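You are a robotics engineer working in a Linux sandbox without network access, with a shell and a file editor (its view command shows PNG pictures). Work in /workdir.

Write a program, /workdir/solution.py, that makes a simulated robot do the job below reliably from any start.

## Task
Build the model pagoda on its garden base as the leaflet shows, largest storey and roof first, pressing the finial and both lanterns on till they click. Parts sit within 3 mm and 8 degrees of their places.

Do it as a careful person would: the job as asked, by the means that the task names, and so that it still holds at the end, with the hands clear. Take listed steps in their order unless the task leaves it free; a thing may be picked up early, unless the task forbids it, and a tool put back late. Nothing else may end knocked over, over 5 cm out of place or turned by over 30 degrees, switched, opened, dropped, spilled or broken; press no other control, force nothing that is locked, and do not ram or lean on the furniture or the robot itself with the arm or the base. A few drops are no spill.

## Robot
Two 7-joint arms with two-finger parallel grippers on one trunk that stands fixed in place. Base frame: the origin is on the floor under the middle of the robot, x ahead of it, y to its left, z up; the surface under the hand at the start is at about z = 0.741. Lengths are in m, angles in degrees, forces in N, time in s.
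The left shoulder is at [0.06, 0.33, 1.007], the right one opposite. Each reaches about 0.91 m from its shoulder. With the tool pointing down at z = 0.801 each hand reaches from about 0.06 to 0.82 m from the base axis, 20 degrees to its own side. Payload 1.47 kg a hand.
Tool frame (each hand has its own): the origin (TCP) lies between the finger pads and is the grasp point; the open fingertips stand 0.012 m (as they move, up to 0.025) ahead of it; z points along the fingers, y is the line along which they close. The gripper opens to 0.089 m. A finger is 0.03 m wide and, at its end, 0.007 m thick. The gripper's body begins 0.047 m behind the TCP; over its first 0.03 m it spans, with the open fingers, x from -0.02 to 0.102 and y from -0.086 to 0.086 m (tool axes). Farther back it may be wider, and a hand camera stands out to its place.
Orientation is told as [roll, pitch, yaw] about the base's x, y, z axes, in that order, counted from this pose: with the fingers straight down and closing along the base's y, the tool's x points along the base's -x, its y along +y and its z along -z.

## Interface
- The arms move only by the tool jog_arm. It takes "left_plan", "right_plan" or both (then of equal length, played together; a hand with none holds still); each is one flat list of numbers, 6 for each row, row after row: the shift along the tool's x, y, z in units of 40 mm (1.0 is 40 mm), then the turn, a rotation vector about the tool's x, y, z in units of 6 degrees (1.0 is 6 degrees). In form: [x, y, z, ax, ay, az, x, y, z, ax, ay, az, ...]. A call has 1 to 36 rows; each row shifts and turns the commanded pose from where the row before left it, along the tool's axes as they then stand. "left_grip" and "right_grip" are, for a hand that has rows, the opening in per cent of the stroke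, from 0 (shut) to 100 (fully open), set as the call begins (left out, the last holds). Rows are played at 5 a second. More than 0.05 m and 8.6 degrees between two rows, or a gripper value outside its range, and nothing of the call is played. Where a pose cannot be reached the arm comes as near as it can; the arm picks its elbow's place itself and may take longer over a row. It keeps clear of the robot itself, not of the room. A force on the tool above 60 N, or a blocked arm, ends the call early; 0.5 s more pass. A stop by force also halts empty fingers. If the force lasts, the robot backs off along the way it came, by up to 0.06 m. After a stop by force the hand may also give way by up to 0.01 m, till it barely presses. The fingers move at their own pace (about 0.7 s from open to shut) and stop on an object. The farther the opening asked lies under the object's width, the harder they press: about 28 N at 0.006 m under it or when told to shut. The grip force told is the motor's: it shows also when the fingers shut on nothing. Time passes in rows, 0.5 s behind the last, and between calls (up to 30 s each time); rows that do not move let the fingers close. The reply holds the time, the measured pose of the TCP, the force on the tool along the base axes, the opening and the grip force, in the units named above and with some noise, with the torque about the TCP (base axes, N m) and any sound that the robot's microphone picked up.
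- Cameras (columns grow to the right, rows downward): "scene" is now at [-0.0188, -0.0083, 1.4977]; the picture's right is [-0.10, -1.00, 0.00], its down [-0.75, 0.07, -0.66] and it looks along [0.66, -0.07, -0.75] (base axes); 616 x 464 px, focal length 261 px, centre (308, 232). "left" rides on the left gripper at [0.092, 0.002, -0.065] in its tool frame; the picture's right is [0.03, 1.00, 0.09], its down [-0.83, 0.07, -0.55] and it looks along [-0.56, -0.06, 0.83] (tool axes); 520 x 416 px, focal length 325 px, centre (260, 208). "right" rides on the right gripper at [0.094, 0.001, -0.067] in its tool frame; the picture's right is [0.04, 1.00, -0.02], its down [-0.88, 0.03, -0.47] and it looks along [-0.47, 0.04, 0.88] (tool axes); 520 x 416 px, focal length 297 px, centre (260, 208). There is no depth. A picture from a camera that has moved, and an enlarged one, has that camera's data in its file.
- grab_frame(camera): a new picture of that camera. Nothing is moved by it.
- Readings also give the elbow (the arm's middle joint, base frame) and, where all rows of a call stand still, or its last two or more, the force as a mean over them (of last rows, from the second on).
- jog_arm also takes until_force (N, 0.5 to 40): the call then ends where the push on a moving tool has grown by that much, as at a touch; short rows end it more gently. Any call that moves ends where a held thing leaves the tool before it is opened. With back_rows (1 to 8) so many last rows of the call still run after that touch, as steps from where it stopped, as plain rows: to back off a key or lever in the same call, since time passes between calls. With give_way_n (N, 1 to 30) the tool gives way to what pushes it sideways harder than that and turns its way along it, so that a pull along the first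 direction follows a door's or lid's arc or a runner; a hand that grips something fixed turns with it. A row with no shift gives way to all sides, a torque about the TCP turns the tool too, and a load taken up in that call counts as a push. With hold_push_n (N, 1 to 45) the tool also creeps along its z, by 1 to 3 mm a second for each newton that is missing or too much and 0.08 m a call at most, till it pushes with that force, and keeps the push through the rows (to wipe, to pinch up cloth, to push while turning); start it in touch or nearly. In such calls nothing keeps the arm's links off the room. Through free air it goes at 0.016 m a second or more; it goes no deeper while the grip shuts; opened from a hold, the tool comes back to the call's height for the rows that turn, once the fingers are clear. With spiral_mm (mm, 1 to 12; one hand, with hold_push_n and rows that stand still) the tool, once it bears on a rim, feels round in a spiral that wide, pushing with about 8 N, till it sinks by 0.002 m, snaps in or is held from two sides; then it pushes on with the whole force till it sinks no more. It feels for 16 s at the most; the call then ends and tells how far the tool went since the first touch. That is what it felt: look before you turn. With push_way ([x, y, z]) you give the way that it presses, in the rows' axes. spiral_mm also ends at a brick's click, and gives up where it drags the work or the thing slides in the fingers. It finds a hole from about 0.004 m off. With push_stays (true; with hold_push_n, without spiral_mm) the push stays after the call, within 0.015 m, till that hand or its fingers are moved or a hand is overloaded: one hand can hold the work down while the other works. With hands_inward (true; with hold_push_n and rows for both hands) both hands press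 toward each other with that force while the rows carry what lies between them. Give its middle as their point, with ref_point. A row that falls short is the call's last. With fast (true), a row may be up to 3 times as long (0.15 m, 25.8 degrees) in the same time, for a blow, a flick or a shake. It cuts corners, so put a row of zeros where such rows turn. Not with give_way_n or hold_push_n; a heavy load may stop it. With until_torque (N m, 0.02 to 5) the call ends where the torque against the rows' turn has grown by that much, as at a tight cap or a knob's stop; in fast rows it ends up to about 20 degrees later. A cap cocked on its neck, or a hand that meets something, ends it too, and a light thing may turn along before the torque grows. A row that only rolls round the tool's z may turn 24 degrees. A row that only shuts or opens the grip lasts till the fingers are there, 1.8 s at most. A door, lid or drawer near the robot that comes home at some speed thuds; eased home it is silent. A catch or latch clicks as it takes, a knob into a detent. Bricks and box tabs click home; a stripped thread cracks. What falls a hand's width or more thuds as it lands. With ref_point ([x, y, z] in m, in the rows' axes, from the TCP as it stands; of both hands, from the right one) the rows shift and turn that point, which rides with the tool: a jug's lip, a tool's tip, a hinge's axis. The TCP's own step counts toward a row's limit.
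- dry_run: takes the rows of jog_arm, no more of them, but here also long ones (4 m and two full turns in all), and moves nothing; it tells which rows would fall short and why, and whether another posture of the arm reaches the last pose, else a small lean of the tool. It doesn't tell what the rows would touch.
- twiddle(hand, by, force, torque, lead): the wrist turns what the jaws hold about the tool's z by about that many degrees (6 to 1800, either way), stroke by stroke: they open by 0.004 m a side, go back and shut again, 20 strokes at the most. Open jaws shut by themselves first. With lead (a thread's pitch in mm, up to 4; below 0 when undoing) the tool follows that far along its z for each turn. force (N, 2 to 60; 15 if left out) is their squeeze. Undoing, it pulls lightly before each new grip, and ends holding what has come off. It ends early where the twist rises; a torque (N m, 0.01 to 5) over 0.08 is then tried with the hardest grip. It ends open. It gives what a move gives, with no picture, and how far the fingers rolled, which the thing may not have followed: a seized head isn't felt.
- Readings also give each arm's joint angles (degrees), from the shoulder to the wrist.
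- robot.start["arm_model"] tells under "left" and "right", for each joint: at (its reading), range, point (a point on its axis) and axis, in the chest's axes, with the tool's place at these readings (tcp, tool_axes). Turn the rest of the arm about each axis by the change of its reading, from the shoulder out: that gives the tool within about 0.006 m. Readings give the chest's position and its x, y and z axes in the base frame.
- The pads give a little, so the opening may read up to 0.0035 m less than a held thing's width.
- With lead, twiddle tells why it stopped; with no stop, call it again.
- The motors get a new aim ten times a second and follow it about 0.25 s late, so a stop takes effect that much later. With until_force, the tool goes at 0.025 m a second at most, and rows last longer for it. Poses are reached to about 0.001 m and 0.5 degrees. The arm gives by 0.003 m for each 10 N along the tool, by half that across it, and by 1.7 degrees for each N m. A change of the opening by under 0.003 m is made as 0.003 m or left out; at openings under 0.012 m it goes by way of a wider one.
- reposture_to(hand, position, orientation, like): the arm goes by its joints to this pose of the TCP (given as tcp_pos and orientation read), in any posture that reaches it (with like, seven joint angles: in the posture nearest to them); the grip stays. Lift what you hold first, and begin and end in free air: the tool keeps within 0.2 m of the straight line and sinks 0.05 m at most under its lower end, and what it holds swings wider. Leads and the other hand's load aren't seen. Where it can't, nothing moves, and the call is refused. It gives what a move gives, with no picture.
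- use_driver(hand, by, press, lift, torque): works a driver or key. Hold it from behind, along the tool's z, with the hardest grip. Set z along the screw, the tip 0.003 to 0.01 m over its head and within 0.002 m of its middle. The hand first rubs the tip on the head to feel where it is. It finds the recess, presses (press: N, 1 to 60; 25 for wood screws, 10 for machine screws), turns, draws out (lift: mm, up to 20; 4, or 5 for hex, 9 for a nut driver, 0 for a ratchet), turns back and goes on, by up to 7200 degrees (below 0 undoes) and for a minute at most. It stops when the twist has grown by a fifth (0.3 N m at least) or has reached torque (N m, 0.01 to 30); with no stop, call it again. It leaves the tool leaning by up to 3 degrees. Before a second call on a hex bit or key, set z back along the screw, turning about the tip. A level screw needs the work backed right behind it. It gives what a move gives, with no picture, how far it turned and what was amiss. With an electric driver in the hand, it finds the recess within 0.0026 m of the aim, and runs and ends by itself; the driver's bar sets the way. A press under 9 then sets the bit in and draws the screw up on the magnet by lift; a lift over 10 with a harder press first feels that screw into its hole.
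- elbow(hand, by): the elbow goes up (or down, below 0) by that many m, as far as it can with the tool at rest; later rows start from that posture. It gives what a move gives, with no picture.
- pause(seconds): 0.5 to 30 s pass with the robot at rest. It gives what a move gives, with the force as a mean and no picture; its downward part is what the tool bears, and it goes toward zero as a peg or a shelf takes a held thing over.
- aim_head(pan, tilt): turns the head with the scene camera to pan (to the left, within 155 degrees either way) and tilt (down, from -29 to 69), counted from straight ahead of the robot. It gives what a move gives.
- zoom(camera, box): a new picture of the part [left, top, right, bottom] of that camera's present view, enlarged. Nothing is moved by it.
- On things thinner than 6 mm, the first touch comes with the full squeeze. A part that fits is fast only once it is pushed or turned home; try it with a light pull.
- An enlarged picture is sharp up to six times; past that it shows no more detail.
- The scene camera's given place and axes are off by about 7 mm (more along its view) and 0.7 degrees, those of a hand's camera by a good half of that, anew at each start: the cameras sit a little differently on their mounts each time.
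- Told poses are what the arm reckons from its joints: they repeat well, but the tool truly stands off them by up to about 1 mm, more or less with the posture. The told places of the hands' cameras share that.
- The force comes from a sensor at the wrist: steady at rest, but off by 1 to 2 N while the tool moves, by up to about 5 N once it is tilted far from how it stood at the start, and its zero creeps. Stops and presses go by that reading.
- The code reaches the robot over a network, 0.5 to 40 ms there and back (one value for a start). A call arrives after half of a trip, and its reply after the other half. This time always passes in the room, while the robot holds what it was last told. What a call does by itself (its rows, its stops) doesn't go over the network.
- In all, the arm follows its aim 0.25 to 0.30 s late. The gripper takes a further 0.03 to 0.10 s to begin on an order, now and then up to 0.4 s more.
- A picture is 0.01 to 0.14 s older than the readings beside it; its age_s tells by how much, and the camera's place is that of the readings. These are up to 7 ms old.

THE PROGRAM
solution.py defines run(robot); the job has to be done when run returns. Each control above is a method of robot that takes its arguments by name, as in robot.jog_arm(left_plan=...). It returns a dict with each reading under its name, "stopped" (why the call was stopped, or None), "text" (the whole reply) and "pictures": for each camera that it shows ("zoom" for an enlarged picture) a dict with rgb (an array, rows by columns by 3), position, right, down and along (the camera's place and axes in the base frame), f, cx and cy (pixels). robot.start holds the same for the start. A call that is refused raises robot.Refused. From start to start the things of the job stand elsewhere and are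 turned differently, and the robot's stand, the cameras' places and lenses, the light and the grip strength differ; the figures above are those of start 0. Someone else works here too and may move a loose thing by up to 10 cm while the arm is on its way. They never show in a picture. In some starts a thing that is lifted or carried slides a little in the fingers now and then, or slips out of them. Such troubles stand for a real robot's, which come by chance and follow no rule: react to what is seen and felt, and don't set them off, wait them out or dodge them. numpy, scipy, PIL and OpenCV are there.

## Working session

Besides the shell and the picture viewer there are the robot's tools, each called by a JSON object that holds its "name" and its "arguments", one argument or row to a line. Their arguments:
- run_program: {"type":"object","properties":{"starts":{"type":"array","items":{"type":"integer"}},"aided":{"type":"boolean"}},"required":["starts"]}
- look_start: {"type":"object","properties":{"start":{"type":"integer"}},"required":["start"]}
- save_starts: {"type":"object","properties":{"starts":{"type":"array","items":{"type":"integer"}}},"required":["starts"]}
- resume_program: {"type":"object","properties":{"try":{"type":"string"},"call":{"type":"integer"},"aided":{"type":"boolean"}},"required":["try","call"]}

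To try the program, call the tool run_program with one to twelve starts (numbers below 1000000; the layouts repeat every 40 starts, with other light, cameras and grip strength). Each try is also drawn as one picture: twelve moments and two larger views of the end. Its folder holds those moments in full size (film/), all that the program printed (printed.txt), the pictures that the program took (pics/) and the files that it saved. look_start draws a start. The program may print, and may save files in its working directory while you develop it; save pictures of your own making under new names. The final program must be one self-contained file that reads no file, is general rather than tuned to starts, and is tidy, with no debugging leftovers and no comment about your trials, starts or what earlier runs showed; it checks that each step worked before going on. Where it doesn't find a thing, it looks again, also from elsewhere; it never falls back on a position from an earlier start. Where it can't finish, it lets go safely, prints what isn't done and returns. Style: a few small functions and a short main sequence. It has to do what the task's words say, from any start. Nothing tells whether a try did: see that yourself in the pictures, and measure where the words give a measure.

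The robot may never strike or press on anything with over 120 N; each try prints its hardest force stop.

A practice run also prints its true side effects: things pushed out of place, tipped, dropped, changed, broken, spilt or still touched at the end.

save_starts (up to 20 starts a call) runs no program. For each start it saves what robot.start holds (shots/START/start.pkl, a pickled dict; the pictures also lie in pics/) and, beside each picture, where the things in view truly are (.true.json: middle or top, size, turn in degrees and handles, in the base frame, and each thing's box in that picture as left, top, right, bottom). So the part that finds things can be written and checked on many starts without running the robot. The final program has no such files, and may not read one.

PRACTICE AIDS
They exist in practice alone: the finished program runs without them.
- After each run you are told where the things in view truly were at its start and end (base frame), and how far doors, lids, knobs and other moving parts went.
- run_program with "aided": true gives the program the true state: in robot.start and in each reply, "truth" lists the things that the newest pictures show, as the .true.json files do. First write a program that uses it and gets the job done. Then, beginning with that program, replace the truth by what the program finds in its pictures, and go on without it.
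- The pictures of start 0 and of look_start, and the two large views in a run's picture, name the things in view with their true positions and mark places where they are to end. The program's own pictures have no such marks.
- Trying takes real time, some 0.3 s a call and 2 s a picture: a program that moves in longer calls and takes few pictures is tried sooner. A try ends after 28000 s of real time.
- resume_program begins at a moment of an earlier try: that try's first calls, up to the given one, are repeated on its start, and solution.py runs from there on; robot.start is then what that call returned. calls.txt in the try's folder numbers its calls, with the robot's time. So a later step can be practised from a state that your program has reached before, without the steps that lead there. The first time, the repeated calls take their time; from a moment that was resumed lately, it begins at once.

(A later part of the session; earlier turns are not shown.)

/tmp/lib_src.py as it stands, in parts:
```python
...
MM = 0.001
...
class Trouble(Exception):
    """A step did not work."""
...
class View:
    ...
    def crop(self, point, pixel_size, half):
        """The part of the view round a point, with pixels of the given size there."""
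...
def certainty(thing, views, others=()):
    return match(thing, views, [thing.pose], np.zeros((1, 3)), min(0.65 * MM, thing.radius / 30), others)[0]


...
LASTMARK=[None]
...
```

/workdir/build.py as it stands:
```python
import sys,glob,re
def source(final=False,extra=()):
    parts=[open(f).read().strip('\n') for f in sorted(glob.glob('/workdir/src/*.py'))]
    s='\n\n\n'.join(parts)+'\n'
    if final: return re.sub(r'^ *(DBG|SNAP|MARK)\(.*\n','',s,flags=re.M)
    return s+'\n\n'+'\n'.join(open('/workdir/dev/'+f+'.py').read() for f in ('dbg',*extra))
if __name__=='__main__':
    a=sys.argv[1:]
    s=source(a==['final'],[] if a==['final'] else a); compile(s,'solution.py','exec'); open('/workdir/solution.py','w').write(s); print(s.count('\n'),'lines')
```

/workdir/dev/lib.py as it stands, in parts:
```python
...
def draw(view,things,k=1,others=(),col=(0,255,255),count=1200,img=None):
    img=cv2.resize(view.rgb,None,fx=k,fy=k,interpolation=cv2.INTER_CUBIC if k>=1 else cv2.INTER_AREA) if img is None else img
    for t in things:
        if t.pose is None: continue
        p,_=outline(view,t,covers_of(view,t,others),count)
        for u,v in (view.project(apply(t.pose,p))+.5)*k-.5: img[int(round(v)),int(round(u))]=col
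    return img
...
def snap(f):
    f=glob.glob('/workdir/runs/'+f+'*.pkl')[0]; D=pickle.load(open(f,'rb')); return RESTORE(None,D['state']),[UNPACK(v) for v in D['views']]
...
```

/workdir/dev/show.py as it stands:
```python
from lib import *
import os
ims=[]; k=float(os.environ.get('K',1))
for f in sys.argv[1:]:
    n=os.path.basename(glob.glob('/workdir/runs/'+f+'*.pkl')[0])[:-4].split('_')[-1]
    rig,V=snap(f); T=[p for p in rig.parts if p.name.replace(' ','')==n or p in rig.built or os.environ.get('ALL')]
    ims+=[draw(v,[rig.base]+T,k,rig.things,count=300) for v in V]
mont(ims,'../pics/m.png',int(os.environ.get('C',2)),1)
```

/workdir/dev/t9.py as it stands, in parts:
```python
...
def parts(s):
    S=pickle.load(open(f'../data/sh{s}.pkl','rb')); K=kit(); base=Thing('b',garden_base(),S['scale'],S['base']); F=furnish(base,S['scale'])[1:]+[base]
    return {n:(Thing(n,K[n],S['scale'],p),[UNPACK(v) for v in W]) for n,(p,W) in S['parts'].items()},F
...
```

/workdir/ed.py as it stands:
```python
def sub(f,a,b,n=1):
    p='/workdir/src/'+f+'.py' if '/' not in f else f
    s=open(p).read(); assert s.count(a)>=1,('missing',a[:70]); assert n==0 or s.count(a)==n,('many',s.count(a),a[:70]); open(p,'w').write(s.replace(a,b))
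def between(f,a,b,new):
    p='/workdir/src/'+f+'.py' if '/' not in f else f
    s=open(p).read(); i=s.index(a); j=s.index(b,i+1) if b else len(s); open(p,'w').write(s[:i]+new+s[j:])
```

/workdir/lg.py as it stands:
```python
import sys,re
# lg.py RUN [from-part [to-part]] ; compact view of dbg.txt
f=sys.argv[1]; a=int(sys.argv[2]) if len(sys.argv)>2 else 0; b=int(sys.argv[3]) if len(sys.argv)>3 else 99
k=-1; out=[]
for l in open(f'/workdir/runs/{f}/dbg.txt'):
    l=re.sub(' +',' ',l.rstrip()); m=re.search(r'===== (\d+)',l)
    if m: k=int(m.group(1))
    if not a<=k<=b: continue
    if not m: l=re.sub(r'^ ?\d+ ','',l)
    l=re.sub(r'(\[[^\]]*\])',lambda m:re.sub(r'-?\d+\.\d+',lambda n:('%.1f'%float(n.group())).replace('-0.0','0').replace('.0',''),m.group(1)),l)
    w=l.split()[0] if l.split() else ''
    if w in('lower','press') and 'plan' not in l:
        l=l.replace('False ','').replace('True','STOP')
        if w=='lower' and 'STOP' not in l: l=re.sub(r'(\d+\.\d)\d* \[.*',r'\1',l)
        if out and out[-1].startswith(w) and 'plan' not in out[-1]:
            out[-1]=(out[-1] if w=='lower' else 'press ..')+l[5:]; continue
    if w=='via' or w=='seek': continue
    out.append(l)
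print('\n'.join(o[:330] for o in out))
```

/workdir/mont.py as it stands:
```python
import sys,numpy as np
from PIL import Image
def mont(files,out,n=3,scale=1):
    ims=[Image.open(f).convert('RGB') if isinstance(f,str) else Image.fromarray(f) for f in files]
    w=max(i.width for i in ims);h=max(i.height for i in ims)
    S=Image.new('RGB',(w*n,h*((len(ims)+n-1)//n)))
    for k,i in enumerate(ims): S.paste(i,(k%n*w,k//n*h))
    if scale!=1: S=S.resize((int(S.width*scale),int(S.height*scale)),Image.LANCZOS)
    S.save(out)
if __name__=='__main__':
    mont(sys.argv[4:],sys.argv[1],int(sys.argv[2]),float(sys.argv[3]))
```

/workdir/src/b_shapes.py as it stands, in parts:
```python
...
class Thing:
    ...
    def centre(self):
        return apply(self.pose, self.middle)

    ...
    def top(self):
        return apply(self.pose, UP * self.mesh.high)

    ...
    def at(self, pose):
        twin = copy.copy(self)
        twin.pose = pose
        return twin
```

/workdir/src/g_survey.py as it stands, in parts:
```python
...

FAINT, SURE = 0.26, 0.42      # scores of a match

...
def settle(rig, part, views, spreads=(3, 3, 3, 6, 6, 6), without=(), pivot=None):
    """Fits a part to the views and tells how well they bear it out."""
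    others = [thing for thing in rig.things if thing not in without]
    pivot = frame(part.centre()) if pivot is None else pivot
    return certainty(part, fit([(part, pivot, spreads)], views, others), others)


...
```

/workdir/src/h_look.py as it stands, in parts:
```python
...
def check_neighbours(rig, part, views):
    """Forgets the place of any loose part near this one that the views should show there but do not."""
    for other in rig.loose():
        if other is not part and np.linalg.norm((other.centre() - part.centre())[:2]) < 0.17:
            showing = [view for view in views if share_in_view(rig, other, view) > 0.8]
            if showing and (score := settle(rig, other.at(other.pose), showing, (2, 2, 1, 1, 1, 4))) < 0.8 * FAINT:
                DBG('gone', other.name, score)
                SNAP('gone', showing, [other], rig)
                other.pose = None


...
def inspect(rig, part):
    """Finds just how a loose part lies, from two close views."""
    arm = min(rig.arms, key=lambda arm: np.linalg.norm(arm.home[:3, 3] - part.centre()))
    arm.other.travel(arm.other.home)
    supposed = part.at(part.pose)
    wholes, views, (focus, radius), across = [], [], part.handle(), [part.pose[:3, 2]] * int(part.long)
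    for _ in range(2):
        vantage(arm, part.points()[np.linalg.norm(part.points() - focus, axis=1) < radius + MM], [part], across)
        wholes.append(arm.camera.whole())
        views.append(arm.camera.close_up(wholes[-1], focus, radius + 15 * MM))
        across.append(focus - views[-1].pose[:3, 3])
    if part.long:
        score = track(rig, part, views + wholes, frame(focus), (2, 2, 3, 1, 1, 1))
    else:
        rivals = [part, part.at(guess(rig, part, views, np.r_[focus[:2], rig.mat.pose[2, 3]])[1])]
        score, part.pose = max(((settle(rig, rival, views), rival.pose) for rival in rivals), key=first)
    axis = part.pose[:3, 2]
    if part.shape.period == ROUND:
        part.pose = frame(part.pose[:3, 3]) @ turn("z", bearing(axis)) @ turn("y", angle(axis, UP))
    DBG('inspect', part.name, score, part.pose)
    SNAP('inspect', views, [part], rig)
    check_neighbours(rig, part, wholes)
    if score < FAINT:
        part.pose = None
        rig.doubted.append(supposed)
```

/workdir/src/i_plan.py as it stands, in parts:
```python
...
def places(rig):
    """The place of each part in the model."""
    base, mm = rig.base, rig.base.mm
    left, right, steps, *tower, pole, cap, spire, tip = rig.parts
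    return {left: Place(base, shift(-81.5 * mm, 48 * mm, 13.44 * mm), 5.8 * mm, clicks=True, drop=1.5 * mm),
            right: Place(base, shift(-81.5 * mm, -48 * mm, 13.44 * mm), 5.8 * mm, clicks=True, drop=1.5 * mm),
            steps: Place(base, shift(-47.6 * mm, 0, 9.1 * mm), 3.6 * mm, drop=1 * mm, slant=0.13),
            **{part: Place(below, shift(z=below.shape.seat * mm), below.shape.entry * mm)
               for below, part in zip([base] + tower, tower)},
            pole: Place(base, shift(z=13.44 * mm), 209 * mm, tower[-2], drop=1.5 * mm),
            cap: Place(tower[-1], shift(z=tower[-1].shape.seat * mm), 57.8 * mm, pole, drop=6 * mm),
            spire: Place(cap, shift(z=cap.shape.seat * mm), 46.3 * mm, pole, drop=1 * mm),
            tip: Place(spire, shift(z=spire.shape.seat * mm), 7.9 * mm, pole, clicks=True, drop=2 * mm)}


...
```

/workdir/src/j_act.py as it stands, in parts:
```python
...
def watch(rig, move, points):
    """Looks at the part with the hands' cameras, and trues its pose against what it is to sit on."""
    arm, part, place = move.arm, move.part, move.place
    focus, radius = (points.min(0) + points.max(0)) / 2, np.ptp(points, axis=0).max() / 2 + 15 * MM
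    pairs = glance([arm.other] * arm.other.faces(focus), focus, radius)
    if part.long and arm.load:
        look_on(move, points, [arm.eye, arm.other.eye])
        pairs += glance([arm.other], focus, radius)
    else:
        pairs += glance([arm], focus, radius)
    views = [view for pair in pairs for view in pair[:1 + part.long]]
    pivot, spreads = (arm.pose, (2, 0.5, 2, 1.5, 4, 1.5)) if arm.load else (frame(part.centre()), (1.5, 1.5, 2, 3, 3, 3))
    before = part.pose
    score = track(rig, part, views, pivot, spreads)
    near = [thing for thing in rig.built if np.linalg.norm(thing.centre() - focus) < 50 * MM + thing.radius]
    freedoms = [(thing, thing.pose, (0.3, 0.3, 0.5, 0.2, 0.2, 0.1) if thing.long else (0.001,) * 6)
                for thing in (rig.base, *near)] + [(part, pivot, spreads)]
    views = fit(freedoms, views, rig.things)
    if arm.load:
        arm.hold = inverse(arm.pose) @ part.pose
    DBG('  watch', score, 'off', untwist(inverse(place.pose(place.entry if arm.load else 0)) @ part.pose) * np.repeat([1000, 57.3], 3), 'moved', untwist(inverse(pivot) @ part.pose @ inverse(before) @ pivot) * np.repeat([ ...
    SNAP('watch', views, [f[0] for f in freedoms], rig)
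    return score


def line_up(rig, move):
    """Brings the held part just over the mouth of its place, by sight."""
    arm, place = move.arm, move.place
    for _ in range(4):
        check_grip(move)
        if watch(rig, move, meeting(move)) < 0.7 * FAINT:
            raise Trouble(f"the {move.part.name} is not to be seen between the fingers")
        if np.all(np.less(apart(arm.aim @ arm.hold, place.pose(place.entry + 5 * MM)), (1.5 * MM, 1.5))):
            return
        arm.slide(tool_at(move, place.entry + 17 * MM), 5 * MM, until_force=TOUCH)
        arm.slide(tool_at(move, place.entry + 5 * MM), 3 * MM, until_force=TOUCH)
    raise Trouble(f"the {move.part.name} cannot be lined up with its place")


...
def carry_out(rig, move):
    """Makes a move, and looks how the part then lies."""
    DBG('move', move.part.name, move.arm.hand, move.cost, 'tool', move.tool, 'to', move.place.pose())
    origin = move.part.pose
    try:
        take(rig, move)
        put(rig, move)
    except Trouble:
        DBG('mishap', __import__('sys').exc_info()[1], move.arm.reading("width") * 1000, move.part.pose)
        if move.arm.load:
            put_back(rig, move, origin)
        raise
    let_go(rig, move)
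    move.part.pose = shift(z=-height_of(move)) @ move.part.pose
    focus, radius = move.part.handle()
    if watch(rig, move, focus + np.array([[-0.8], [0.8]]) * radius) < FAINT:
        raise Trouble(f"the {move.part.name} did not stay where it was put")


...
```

```bash
cd /workdir/dev && ls ../runs/028_start10 | grep -i "finial.*jpg" | tr '\n' ' '; L=$(ls ../runs/028_start10 | grep -i "watch_finial.*jpg" | cut -c1-4 | sed -n '2p;8p;9p' | sed 's#^#028_start10/#'); K=1.2 python3 show.py $L; tail -42 ../runs/028_start10/moves.txt | head -24 | cut -c1-200
```

```text
s105_inspect_finial.jpg s106_hover_finial.jpg s107_watch_finial.jpg s108_watch_finial.jpg s109_watch_finial.jpg s110_watch_finial.jpg s111_watch_finial.jpg s112_watch_finial.jpg s113_inspect_finial.jpg s114_hover_finial.jpg s115_watch_finial.jpg s116_watch_finial.jpg s117_watch_finial.jpg s118_inspect_finial.jpg s119_survey_finial.jpg s120_survey_finial.jpg s121_survey_finial.jpg 1131 right [[6.2, 14.0, 2.5, 111.4, -7.5, 34.8, 15.5], [-4.5, 22.9, 0.7, 117.4, 1.5, 19.5, -3.6], [-6.1, 23.0, 2.3, 117.2, -0.2, 19.6, -2.4], [0.3, 0.4, 0.0]] 
1135 left [[62.3, -11.8, -25.4, 154.4, 12.3, -44.9, -72.6], [23.9, -22.2, -12.5, 138.6, 6.0, 23.2, -42.3], [25.0, -22.4, -13.6, 138.6, 5.4, 23.3, -42.1], [0.0, 0.2, -0.3]] 
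1136 left [[25.0, -22.4, -13.6, 138.6, 5.4, 23.3, -42.1], [-13.1, -32.2, 0.0, 123.3, 0.0, 88.9, -13.1], [-12.5, -32.5, -0.5, 123.6, -0.2, 88.7, -13.0], [-0.9, 0.0, -0.5]] 
1137 right [[-6.0, 24.9, 2.2, 118.1, -0.2, 16.9, -2.5], [-5.6, 12.9, 0.5, 130.4, 1.4, 16.8, -2.8], [-6.9, 12.8, 1.7, 130.5, 0.5, 16.7, -2.1], [0.2, 0.3, 0.1]] 
1141 right [[-6.9, 12.9, 1.7, 130.4, 0.5, 16.8, -2.1], [-6.8, 17.8, 0.9, 145.8, -1.1, -24.2, -32.0], [-6.8, 17.9, 0.7, 145.8, -2.0, -24.3, -31.3], [0.6, 0.5, 0.4]] 
1142 right [[-6.8, 17.9, 0.7, 145.8, -2.0, -24.3, -31.3], [-6.7, 20.3, 0.4, 153.4, -2.4, -44.6, -46.6], [-6.1, 20.3, -0.2, 153.6, -2.5, -44.8, -46.4], [0.4, 0.7, 0.2]] 
1143 right [[-6.1, 20.3, -0.2, 153.6, -2.5, -44.8, -46.4], [-6.6, 22.5, 0.1, 160.2, -2.7, -62.7, -60.2], [-5.8, 22.3, -0.7, 160.4, -2.8, -62.6, -59.8], [0.3, 0.5, 0.4]] 
1148 right [[-5.8, 22.2, -0.8, 160.3, -2.8, -62.4, -59.7], [-7.9, 19.6, 3.7, 115.7, 7.6, 25.5, -20.4], [-6.5, 19.5, 2.2, 115.7, 8.5, 25.5, -21.3], [0.3, 0.3, 0.2]] 
1149 right [[-6.5, 19.5, 2.2, 115.7, 8.5, 25.5, -21.3], [-8.0, 24.1, 4.0, 116.7, 8.4, 20.0, -21.5], [-6.8, 24.1, 2.9, 116.6, 9.4, 20.0, -22.4], [0.8, 0.4, -0.2]] 
1156 right [[-6.7, 22.5, 2.7, 117.2, 9.1, 20.9, -21.8], [3.3, 13.5, 4.8, 111.9, -1.8, 34.6, -0.3], [3.6, 13.3, 4.5, 112.0, -1.3, 34.6, -0.9], [0.5, 0.5, -0.1]] 
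1157 right [[3.6, 13.3, 4.5, 112.0, -1.3, 34.6, -0.9], [33.8, 16.7, -1.7, 75.2, -10.3, 71.0, 32.3], [33.7, 16.7, -1.4, 75.2, -10.5, 71.1, 32.4], [0.1, 0.7, -0.5]] 
1158 right [[33.7, 16.7, -1.4, 75.2, -10.5, 71.1, 32.4], [29.2, 40.2, -2.8, 45.9, -7.0, 75.8, 26.0], [28.8, 40.4, -1.9, 45.5, -7.8, 76.0, 26.2], [0.4, 0.9, -0.2]] 
1159 left [[-12.4, -32.3, -0.5, 123.4, -0.2, 88.8, -13.0], [-13.1, -32.2, 0.0, 123.3, 0.0, 88.9, -13.1], [-12.4, -32.3, -0.5, 123.4, -0.2, 88.8, -13.0], [-0.7, 0.2, -0.3]] 
1160 left [[-12.4, -32.3, -0.5, 123.4, -0.2, 88.8, -13.0], [8.1, 0.7, -0.3, 128.4, -0.6, 0.2, -36.7], [2.1, 0.8, 5.6, 128.1, -2.2, 0.5, -35.2], [0.3, 0.6, -0.3]] 
1161 left [[2.1, 0.8, 5.6, 128.1, -2.2, 0.5, -35.2], [8.9, 9.2, 4.1, 129.4, -1.9, -22.3, -41.7], [11.1, 9.3, 2.3, 129.5, -0.8, -22.3, -42.3], [0.6, 1.2, 0.2]] 
1162 left [[11.1, 9.3, 2.3, 129.5, -0.8, -22.3, -42.3], [15.1, 16.8, 2.8, 130.6, -1.6, -42.7, -47.5], [14.6, 16.8, 3.3, 130.6, -1.6, -42.6, -47.5], [0.8, 0.7, -0.5]] 
1163 left [[14.6, 16.8, 3.3, 130.6, -1.6, -42.6, -47.5], [21.7, 25.2, 1.5, 132.0, -1.3, -65.4, -53.9], [21.4, 25.2, 1.7, 132.0, -1.5, -65.4, -54.0], [1.1, -0.2, 0.1]] 
1164 left [[21.4, 25.2, 1.7, 132.0, -1.5, -65.4, -54.0], [28.0, 32.8, -0.1, 133.2, -1.0, -86.0, -59.7], [28.0, 32.6, -0.1, 133.3, -1.2, -85.8, -59.6], [1.1, -0.1, 0.1]] 
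1183 left [[28.0, 32.7, -0.2, 133.3, -1.3, -85.8, -59.6], [13.3, 10.7, -7.2, 142.9, -23.0, -75.9, -48.5], [15.3, 10.8, -9.2, 142.9, -22.8, -76.0, -48.1], [1.4, 0.0, 0.1]] 
1184 left [[15.3, 10.8, -9.2, 142.9, -22.8, -76.0, -48.1], [0.9, -11.0, -4.5, 133.0, -11.2, 7.7, -30.4], [1.8, -11.1, -5.5, 132.8, -11.8, 7.9, -29.8], [0.1, 0.9, 0.2]] 
1185 left [[1.8, -11.1, -5.5, 132.8, -11.8, 7.9, -29.8], [-13.1, -32.2, 0.0, 123.3, 0.0, 88.9, -13.1], [-11.7, -32.4, -1.0, 123.6, -0.4, 88.7, -12.5], [-0.1, 0.4, -0.4]] 
1186 right [[29.8, 36.0, -2.1, 53.1, -8.9, 72.8, 27.5], [32.7, 22.9, -2.5, 68.5, -10.8, 72.3, 36.7], [33.1, 22.7, -3.1, 68.8, -10.5, 72.0, 36.4], [0.5, 0.5, 0.2]] 
1190 right [[33.0, 22.9, -3.1, 68.5, -10.4, 72.2, 36.3], [63.4, 28.4, -13.7, 93.4, -77.9, 77.9, 59.7], [62.9, 28.3, -13.0, 93.3, -77.9, 78.2, 59.5], [0.4, 0.9, 0.6]] 
1194 right [[62.8, 28.3, -13.0, 93.2, -77.8, 78.2, 59.5], [-13.1, -32.2, 0.0, 123.3, -0.0, 88.9, -13.1], [-12.6, -32.5, -0.5, 123.6, -0.1, 88.7, -13.0], [0.2, 0.3, 0.0]] 
```

View /workdir/pics/m.png

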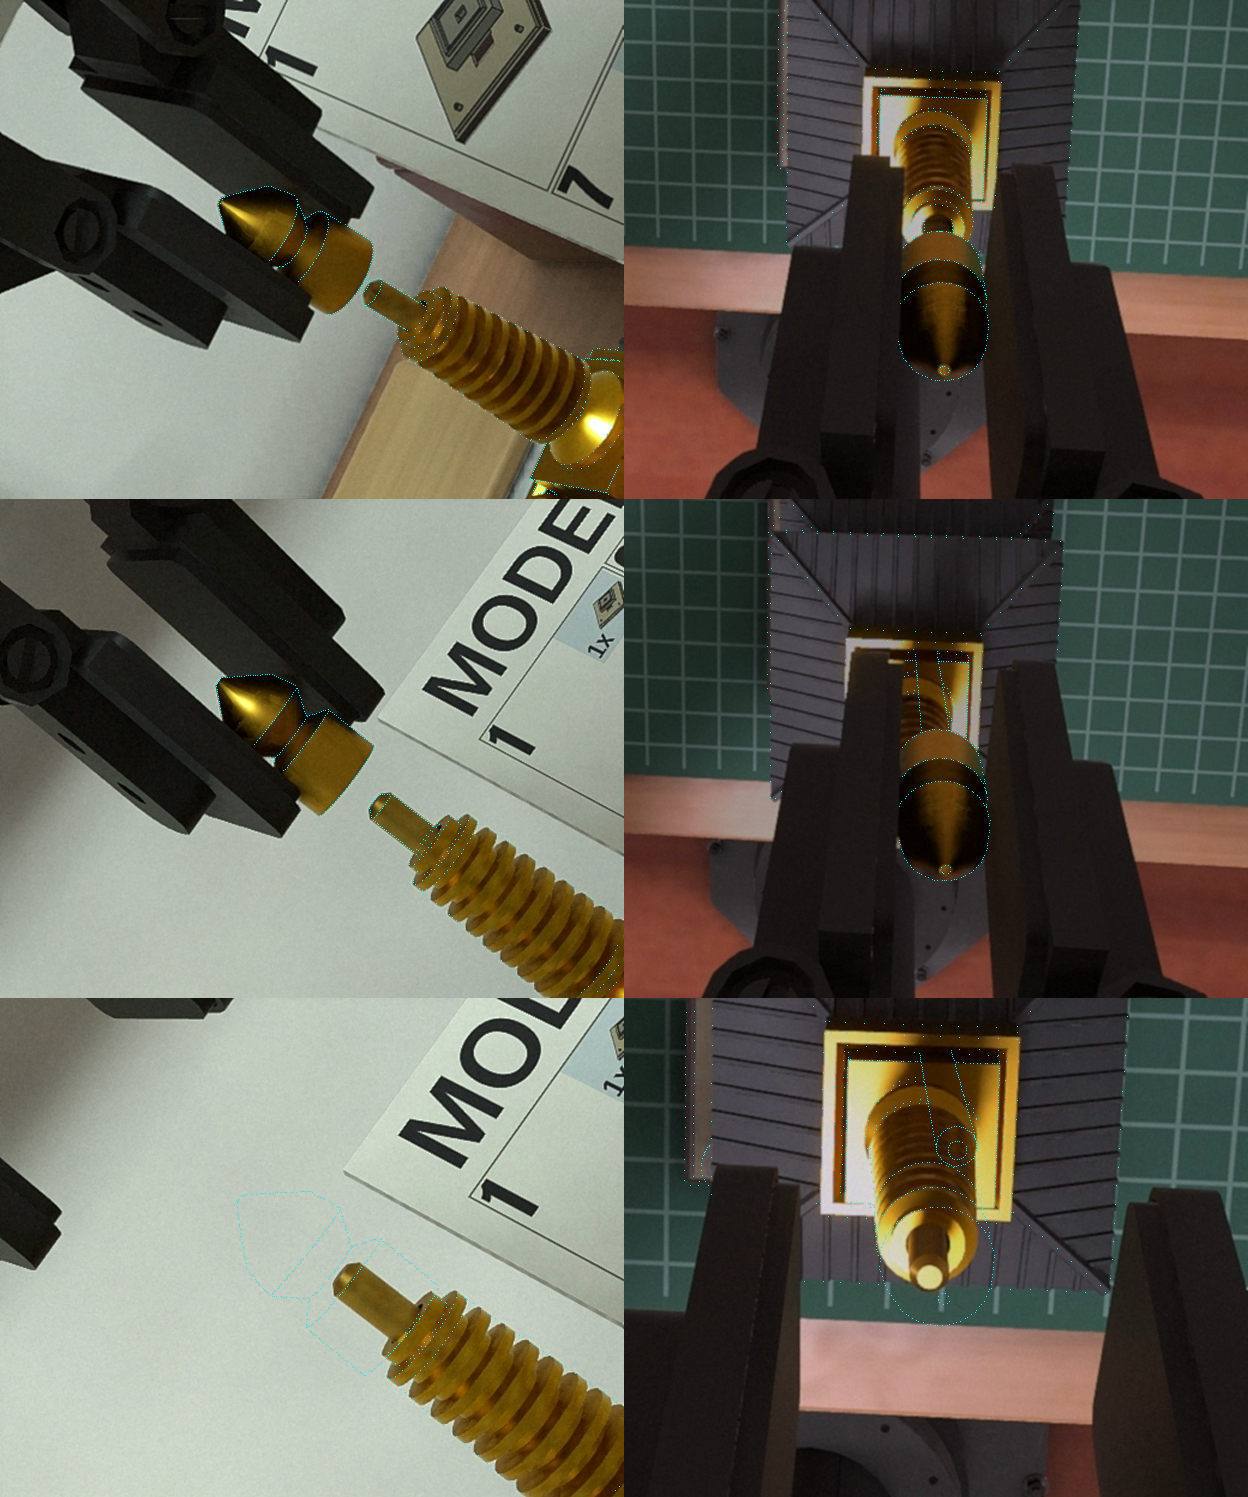

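```bash
cd /workdir/dev && ls ../runs/028_start10 | grep -i "ringed.*jpg" | tr '\n' ' '; cat > u4.py <<'E'
from lib import *
import lib
ims=[]
for f in sorted(glob.glob('../runs/028_start10/s*ringedspire.pkl')):
    n=f.split('/')[-1][:4]
    if n not in sys.argv[1:]: continue
    rig,V=snap('028_start10/'+n); p=rig.parts[15]
    for v in V:
        q=p.at(p.pose); s=settle(rig,q,[v],(.3,)*6); print(f[-28:],'%.2f'%s,np.round(lib.LASTMARK[0],2))
        c=v.crop(p.centre(),.026/200,200); ims.append(draw(c,[p],1,rig.things,count=150))
mont(ims,'../pics/m.png',4,1)
E
python3 u4.py s086 s087 s101 s103 s104
```

```text
s088_inspect_ringedspire.jpg s089_hover_ringedspire.jpg s090_inspect_ringedspire.jpg s091_hover_ringedspire.jpg s092_inspect_ringedspire.jpg s093_hover_ringedspire.jpg s094_inspect_ringedspire.jpg s095_hover_ringedspire.jpg s096_inspect_ringedspire.jpg s097_hover_ringedspire.jpg s098_inspect_ringedspire.jpg s099_hover_ringedspire.jpg s100_inspect_ringedspire.jpg s101_hover_ringedspire.jpg s102_watch_ringedspire.jpg s103_watch_ringedspire.jpg s104_watch_ringedspire.jpg 0/s101_hover_ringedspire.pkl 0.40 [0.52 0.61 0.15]
0/s103_watch_ringedspire.pkl 0.20 [0.34 0.36 0.18]
0/s103_watch_ringedspire.pkl 0.43 [0.52 0.69 0.15]
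0/s104_watch_ringedspire.pkl 0.15 [0.33 0.22 0.11]
0/s104_watch_ringedspire.pkl 0.36 [0.45 0.65 0.15]
```

View /workdir/pics/m.png

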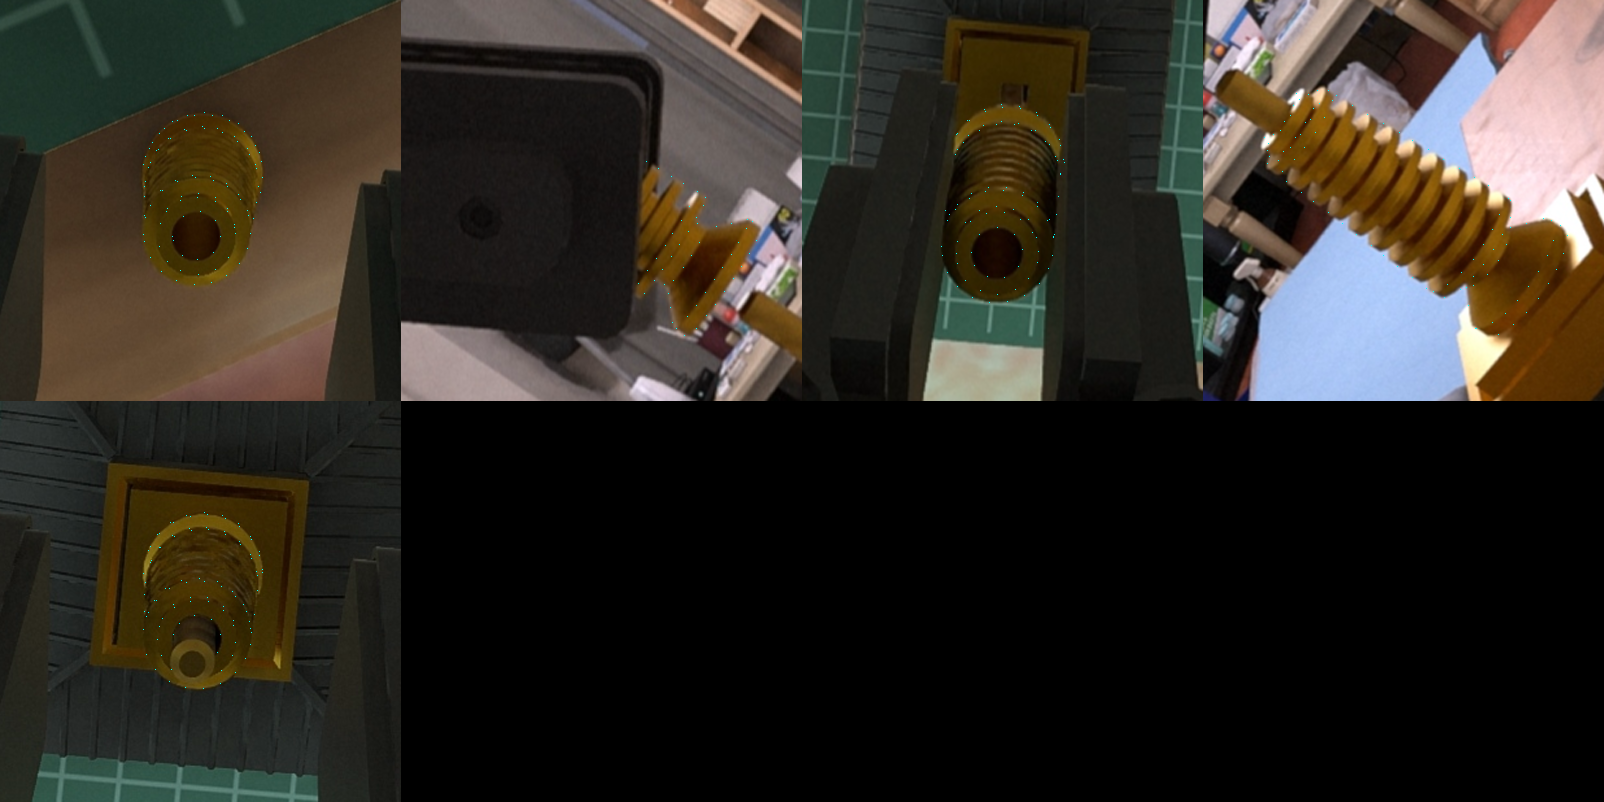

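```bash
cd /workdir/dev && cat > u4.py <<'E'
from lib import *
import lib
for f in sorted(glob.glob('../runs/028_start10/s*.pkl')):
    n=f.split('/')[-1][:4]
    if n not in sys.argv[1:]: continue
    rig,V=snap('028_start10/'+n); p=rig.parts[15 if 'ringed' in f else 16]
    for v in V:
        out=[]
        for k in (0,1):
            if k and v.white[1]<100: v.white=v.white/np.array([1.47,.9,.92])*np.array([2.5,1.6,1.78])
            q=p.at(p.pose); s=settle(rig,q,[v],(.3,)*6); out+=['%.2f'%s,np.round(lib.LASTMARK[0],2)]
        print(f[-28:],*out)
E
python3 u4.py s088 s089 s103 s104 s105 s106 s117 s118
cd ..; python3 - <<'E'
from ed import *
sub('j_act','''    near = [thing for thing in rig.built if np.linalg.norm(thing.centre() - focus) < 50 * MM + thing.radius]
    freedoms = [(thing, thing.pose, (0.3, 0.3, 0.5, 0.2, 0.2, 0.1) if thing.long else (0.001,) * 6)
                for thing in (rig.base, *near)] + [(part, pivot, spreads)]
''','''    near = [thing for thing in (rig.base, *rig.built) if np.linalg.norm(thing.centre() - focus) < radius + thing.radius]
    freedoms = [(thing, thing.pose, (0.1, 0.1, 0.3, 0.1, 0.1, 0.1) if thing.long and not arm.load else (0.001,) * 6)
                for thing in near] + [(part, pivot, spreads)]
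''')
sub('j_act',"max(certainty(thing, views, rig.things) for thing in (rig.base, *near)) if place.support is not rig.mat else 0)","[certainty(thing, views, rig.things) for thing in near], 'tip' if place.guide else '', place.guide.top() * 1000 if place.guide else '')")
sub('i_plan','pole, drop=6 * mm)','pole, drop=7.5 * mm)')
sub('g_survey','FAINT, SURE = 0.26, 0.42      # scores of a match','ABSENT, FAINT, SURE = 0.2, 0.26, 0.42      # scores of a match')
sub('h_look','< 0.8 * FAINT:','< ABSENT:')
sub('j_act','< 0.7 * FAINT:','< ABSENT:')
sub('j_act','''    if score < FAINT:
        raise Trouble(f"the {part.name} is no longer''','''    if score < ABSENT:
        raise Trouble(f"the {part.name} is no longer''')
sub('j_act','* radius) < FAINT:','* radius) < ABSENT:')
E
python3 lg.py 027_start10 | grep -E "watch|=====" | cut -c1-150 | head -50
```

```text
s088_inspect_ringedspire.pkl 0.29 [0.52 0.31 0.15] 0.37 [0.52 0.51 0.15]
s088_inspect_ringedspire.pkl 0.29 [0.56 0.27 0.15] 0.35 [0.56 0.41 0.15]
0/s089_hover_ringedspire.pkl 0.24 [0.44 0.29 0.15] 0.30 [0.46 0.45 0.15]
0/s103_watch_ringedspire.pkl 0.20 [0.34 0.36 0.18] 0.24 [0.37 0.47 0.28]
0/s103_watch_ringedspire.pkl 0.43 [0.52 0.69 0.15] 0.43 [0.52 0.69 0.15]
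0/s104_watch_ringedspire.pkl 0.15 [0.33 0.22 0.11] 0.20 [0.35 0.34 0.15]
0/s104_watch_ringedspire.pkl 0.36 [0.45 0.65 0.15] 0.36 [0.45 0.65 0.15]
rt10/s105_inspect_finial.pkl 0.33 [0.59 0.31 0.15] 0.40 [0.6  0.46 0.15]
rt10/s105_inspect_finial.pkl 0.29 [0.56 0.28 0.15] 0.36 [0.57 0.42 0.15]
tart10/s106_hover_finial.pkl 0.30 [0.53 0.32 0.15] 0.38 [0.56 0.47 0.15]
tart10/s117_watch_finial.pkl 0.04 [0.08 0.26 0.14] 0.04 [0.08 0.26 0.14]
tart10/s117_watch_finial.pkl 0.16 [0.29 0.31 0.15] 0.20 [0.3  0.42 0.15]
rt10/s118_inspect_finial.pkl 0.27 [0.49 0.33 0.15] 0.33 [0.49 0.46 0.15]
rt10/s118_inspect_finial.pkl 0.07 [0.16 0.2  0.14] 0.09 [0.17 0.28 0.18]
 269 ===== 0 left lantern call 130 t 149.100
watch 0.372 off [-25.5 -0.5 1.4 -2.7 2.5 -0.2] moved [1.1 0 -0.1 0.5 -2.6 -2.7] support 0
watch 0.398 off [-4.9 -0.2 0.6 0.2 -0.2 -0.2] moved [0.3 0 -0.3 -0.3 0.2 0.1] support 0
watch 0.507 off [0.1 -0.4 0.2 0.1 0 -0.9] moved [0.5 -0.2 -0.1 -0.7 0.2 0.1] support 0
watch 0.450 off [-1.1 -0.4 25 -1.2 0.4 0] moved [0.1 -0.1 -0.8 -0.1 -0.3 -1] support 0.564
watch 0.426 off [0.2 -0.1 4.6 -0.3 -0.1 -0.2] moved [-0.2 0 0 -0.2 0 0] support 0.511
watch 0.492 off [0 0.3 1.6 -0.1 0.2 -1.8] moved [-0.1 0.3 1.6 0.2 0.3 -1.6] support 0.547
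 557 ===== 1 right lantern call 230 t 285.200
watch 0.467 off [-1 0.6 24.8 0 -0.2 -0.1] moved [0 0.5 0.1 0.3 0 0.2] support 0.321
watch 0.378 off [-0.8 0 5 -0.2 0 -0.3] moved [-0.5 0 0 -0.2 0.2 0.2] support 0.298
watch 0.446 off [-0.3 -0.1 1.5 0.1 0 -4.3] moved [0.1 0 1.5 -0.1 0.2 -4] support 0.318
 713 ===== 2 stair call 291 t 354.000
watch 0.455 off [-3.3 0.2 26.2 -0.1 0.2 0.2] moved [0 -0.6 -1.1 -0.1 -0.1 -0.2] support 0.397
watch 0.400 off [-0.1 0.6 5.1 0.1 0.5 0] moved [0.1 -0.2 0.3 0.2 -0.3 0.2] support 0.354
watch 0.473 off [1 -0.9 -0.1 0.2 -0.4 0.2] moved [1.1 -0.7 -0.1 0.1 -0.3 0.2] support 0.357
 809 ===== 3 storey 1 call 334 t 397.100
watch 0.436 off [-0.1 0.7 24.6 0.3 -0.1 0] moved [-0.1 -0.7 0.5 0.4 0 0.1] support 0.423
watch 0.467 off [0.1 0.1 4.9 -0.2 -0.1 0] moved [0.1 -0.2 -0.1 0 0 0] support 0.428
watch 0.497 off [0.1 0 0.1 0 0 0.1] moved [0.1 0 0.1 0.2 0 0.1] support 0.463
 913 ===== 4 roof 1 call 380 t 448.100
watch 0.442 off [0.7 0.5 22.3 -0.1 1.1 0.2] moved [0.8 -0.5 2.6 -0.1 -1.1 0] support 0.338
watch 0.476 off [-0.6 -0.4 4.3 -0.3 0 0.2] moved [-0.2 0.1 0 0 0 -0.1] support 0.178
watch 0.509 off [-0.6 -0.3 -0.8 0.1 0.1 0] moved [-0.5 0.2 -0.8 0.3 0.1 -0.3] support 0.317
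1012 ===== 5 storey 2 call 427 t 497.100
watch 0.438 off [0.4 0.6 24 0.1 -0.3 -0.1] moved [0 -1 0.8 0.1 0.2 0] support 0.498
watch 0.430 off [-0.6 -0.3 3.8 0.1 -0.1 0] moved [-0.9 0.1 0.5 0 -0.1 -0.1] support 0.484
watch 0.472 off [-0.3 0.3 0.1 0 0 0] moved [-0.2 0 0.1 -0.1 0.2 0] support 0.499
1106 ===== 6 roof 2 call 471 t 545.600
watch 0.421 off [-0.1 0.2 23.3 -0.2 0 0] moved [-0.2 -0.1 0.5 -0.2 0 -0.1] support 0.379
watch 0.433 off [0.3 -0.2 4.8 -0.1 -0.1 0] moved [0 -0.1 0.1 0.1 0.2 0.1] support 0.287
watch 0.520 off [0.4 -0.3 0.4 0 0.1 0.1] moved [0.3 -0.1 0.4 0.2 0.3 0.1] support 0.308
1198 ===== 7 storey 3 call 515 t 594.600
watch 0.472 off [0 -0.7 23.3 -0.2 -0.2 0.1] moved [0.1 0.1 1.2 0.1 0.1 -0.3] support 0.452
watch 0.471 off [0 -0.7 5 -0.3 -0.2 0.1] moved [0.1 0.2 -0.1 0 0.1 0] support 0.425
watch 0.519 off [0.1 0.2 -0.5 0.1 0.1 0.1] moved [-0.4 0.2 -0.5 -0.3 0.4 0] support 0.489
1298 ===== 8 roof 3 call 561 t 649.100
watch 0.402 off [0 0.6 24.7 0.1 0 0] moved [0 -0.2 0.3 0.1 -0.1 0] support 0.325
watch 0.405 off [0.1 0.3 5.6 0.1 0 0.1] moved [0.1 -0.2 -0.3 0 0 -0.1] support 0.134
watch 0.534 off [0.2 -0.3 0.6 -0.1 0.1 0.1] moved [-0.1 -0.2 0.6 -0.2 0.1 0.1] support 0.314
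1405 ===== 9 storey 4 call 611 t 705.800
watch 0.421 off [-0.1 0.1 24.4 0.1 0.2 0.1] moved [-0.3 -0.6 0.6 0.1 -0.2 -0.2] support 0.437
watch 0.403 off [0 0.2 4.7 0 0 0.1] moved [0.1 -0.1 0 -0.1 0.3 -0.1] support 0.399
watch 0.387 off [0 -0.3 -0.1 0 -0.1 0.2] moved [0.2 -0.1 -0.1 0 -0.1 0] support 0.419
1504 ===== 10 roof 4 call 655 t 755.200
watch 0.480 off [-0.5 0.1 24.5 -0.1 0.2 -0.5] moved [-0.4 0 -0.1 -0.1 -0.2 0.4] support 0.370
watch 0.483 off [-0.2 0.3 5.1 -0.3 0.1 0.5] moved [0 -0.1 -0.1 -0.1 0.2 -0.5] support 0.368
watch 0.482 off [0 -0.1 -0.1 0.2 0.2 -0.2] moved [0.2 -0.2 -0.1 0.3 0.1 -0.1] support 0.409
1602 ===== 11 storey 5 call 699 t 804.600
watch 0.428 off [0.8 0 24.5 0.2 -0.2 -0.2] moved [-0.2 -0.8 0.6 0.1 -0.1 0.2] support 0.476
watch 0.409 off [0 -0.2 5.3 -0.1 -0.1 0] moved [0.1 0 -0.1 0 0.2 -0.2] support 0.413
```

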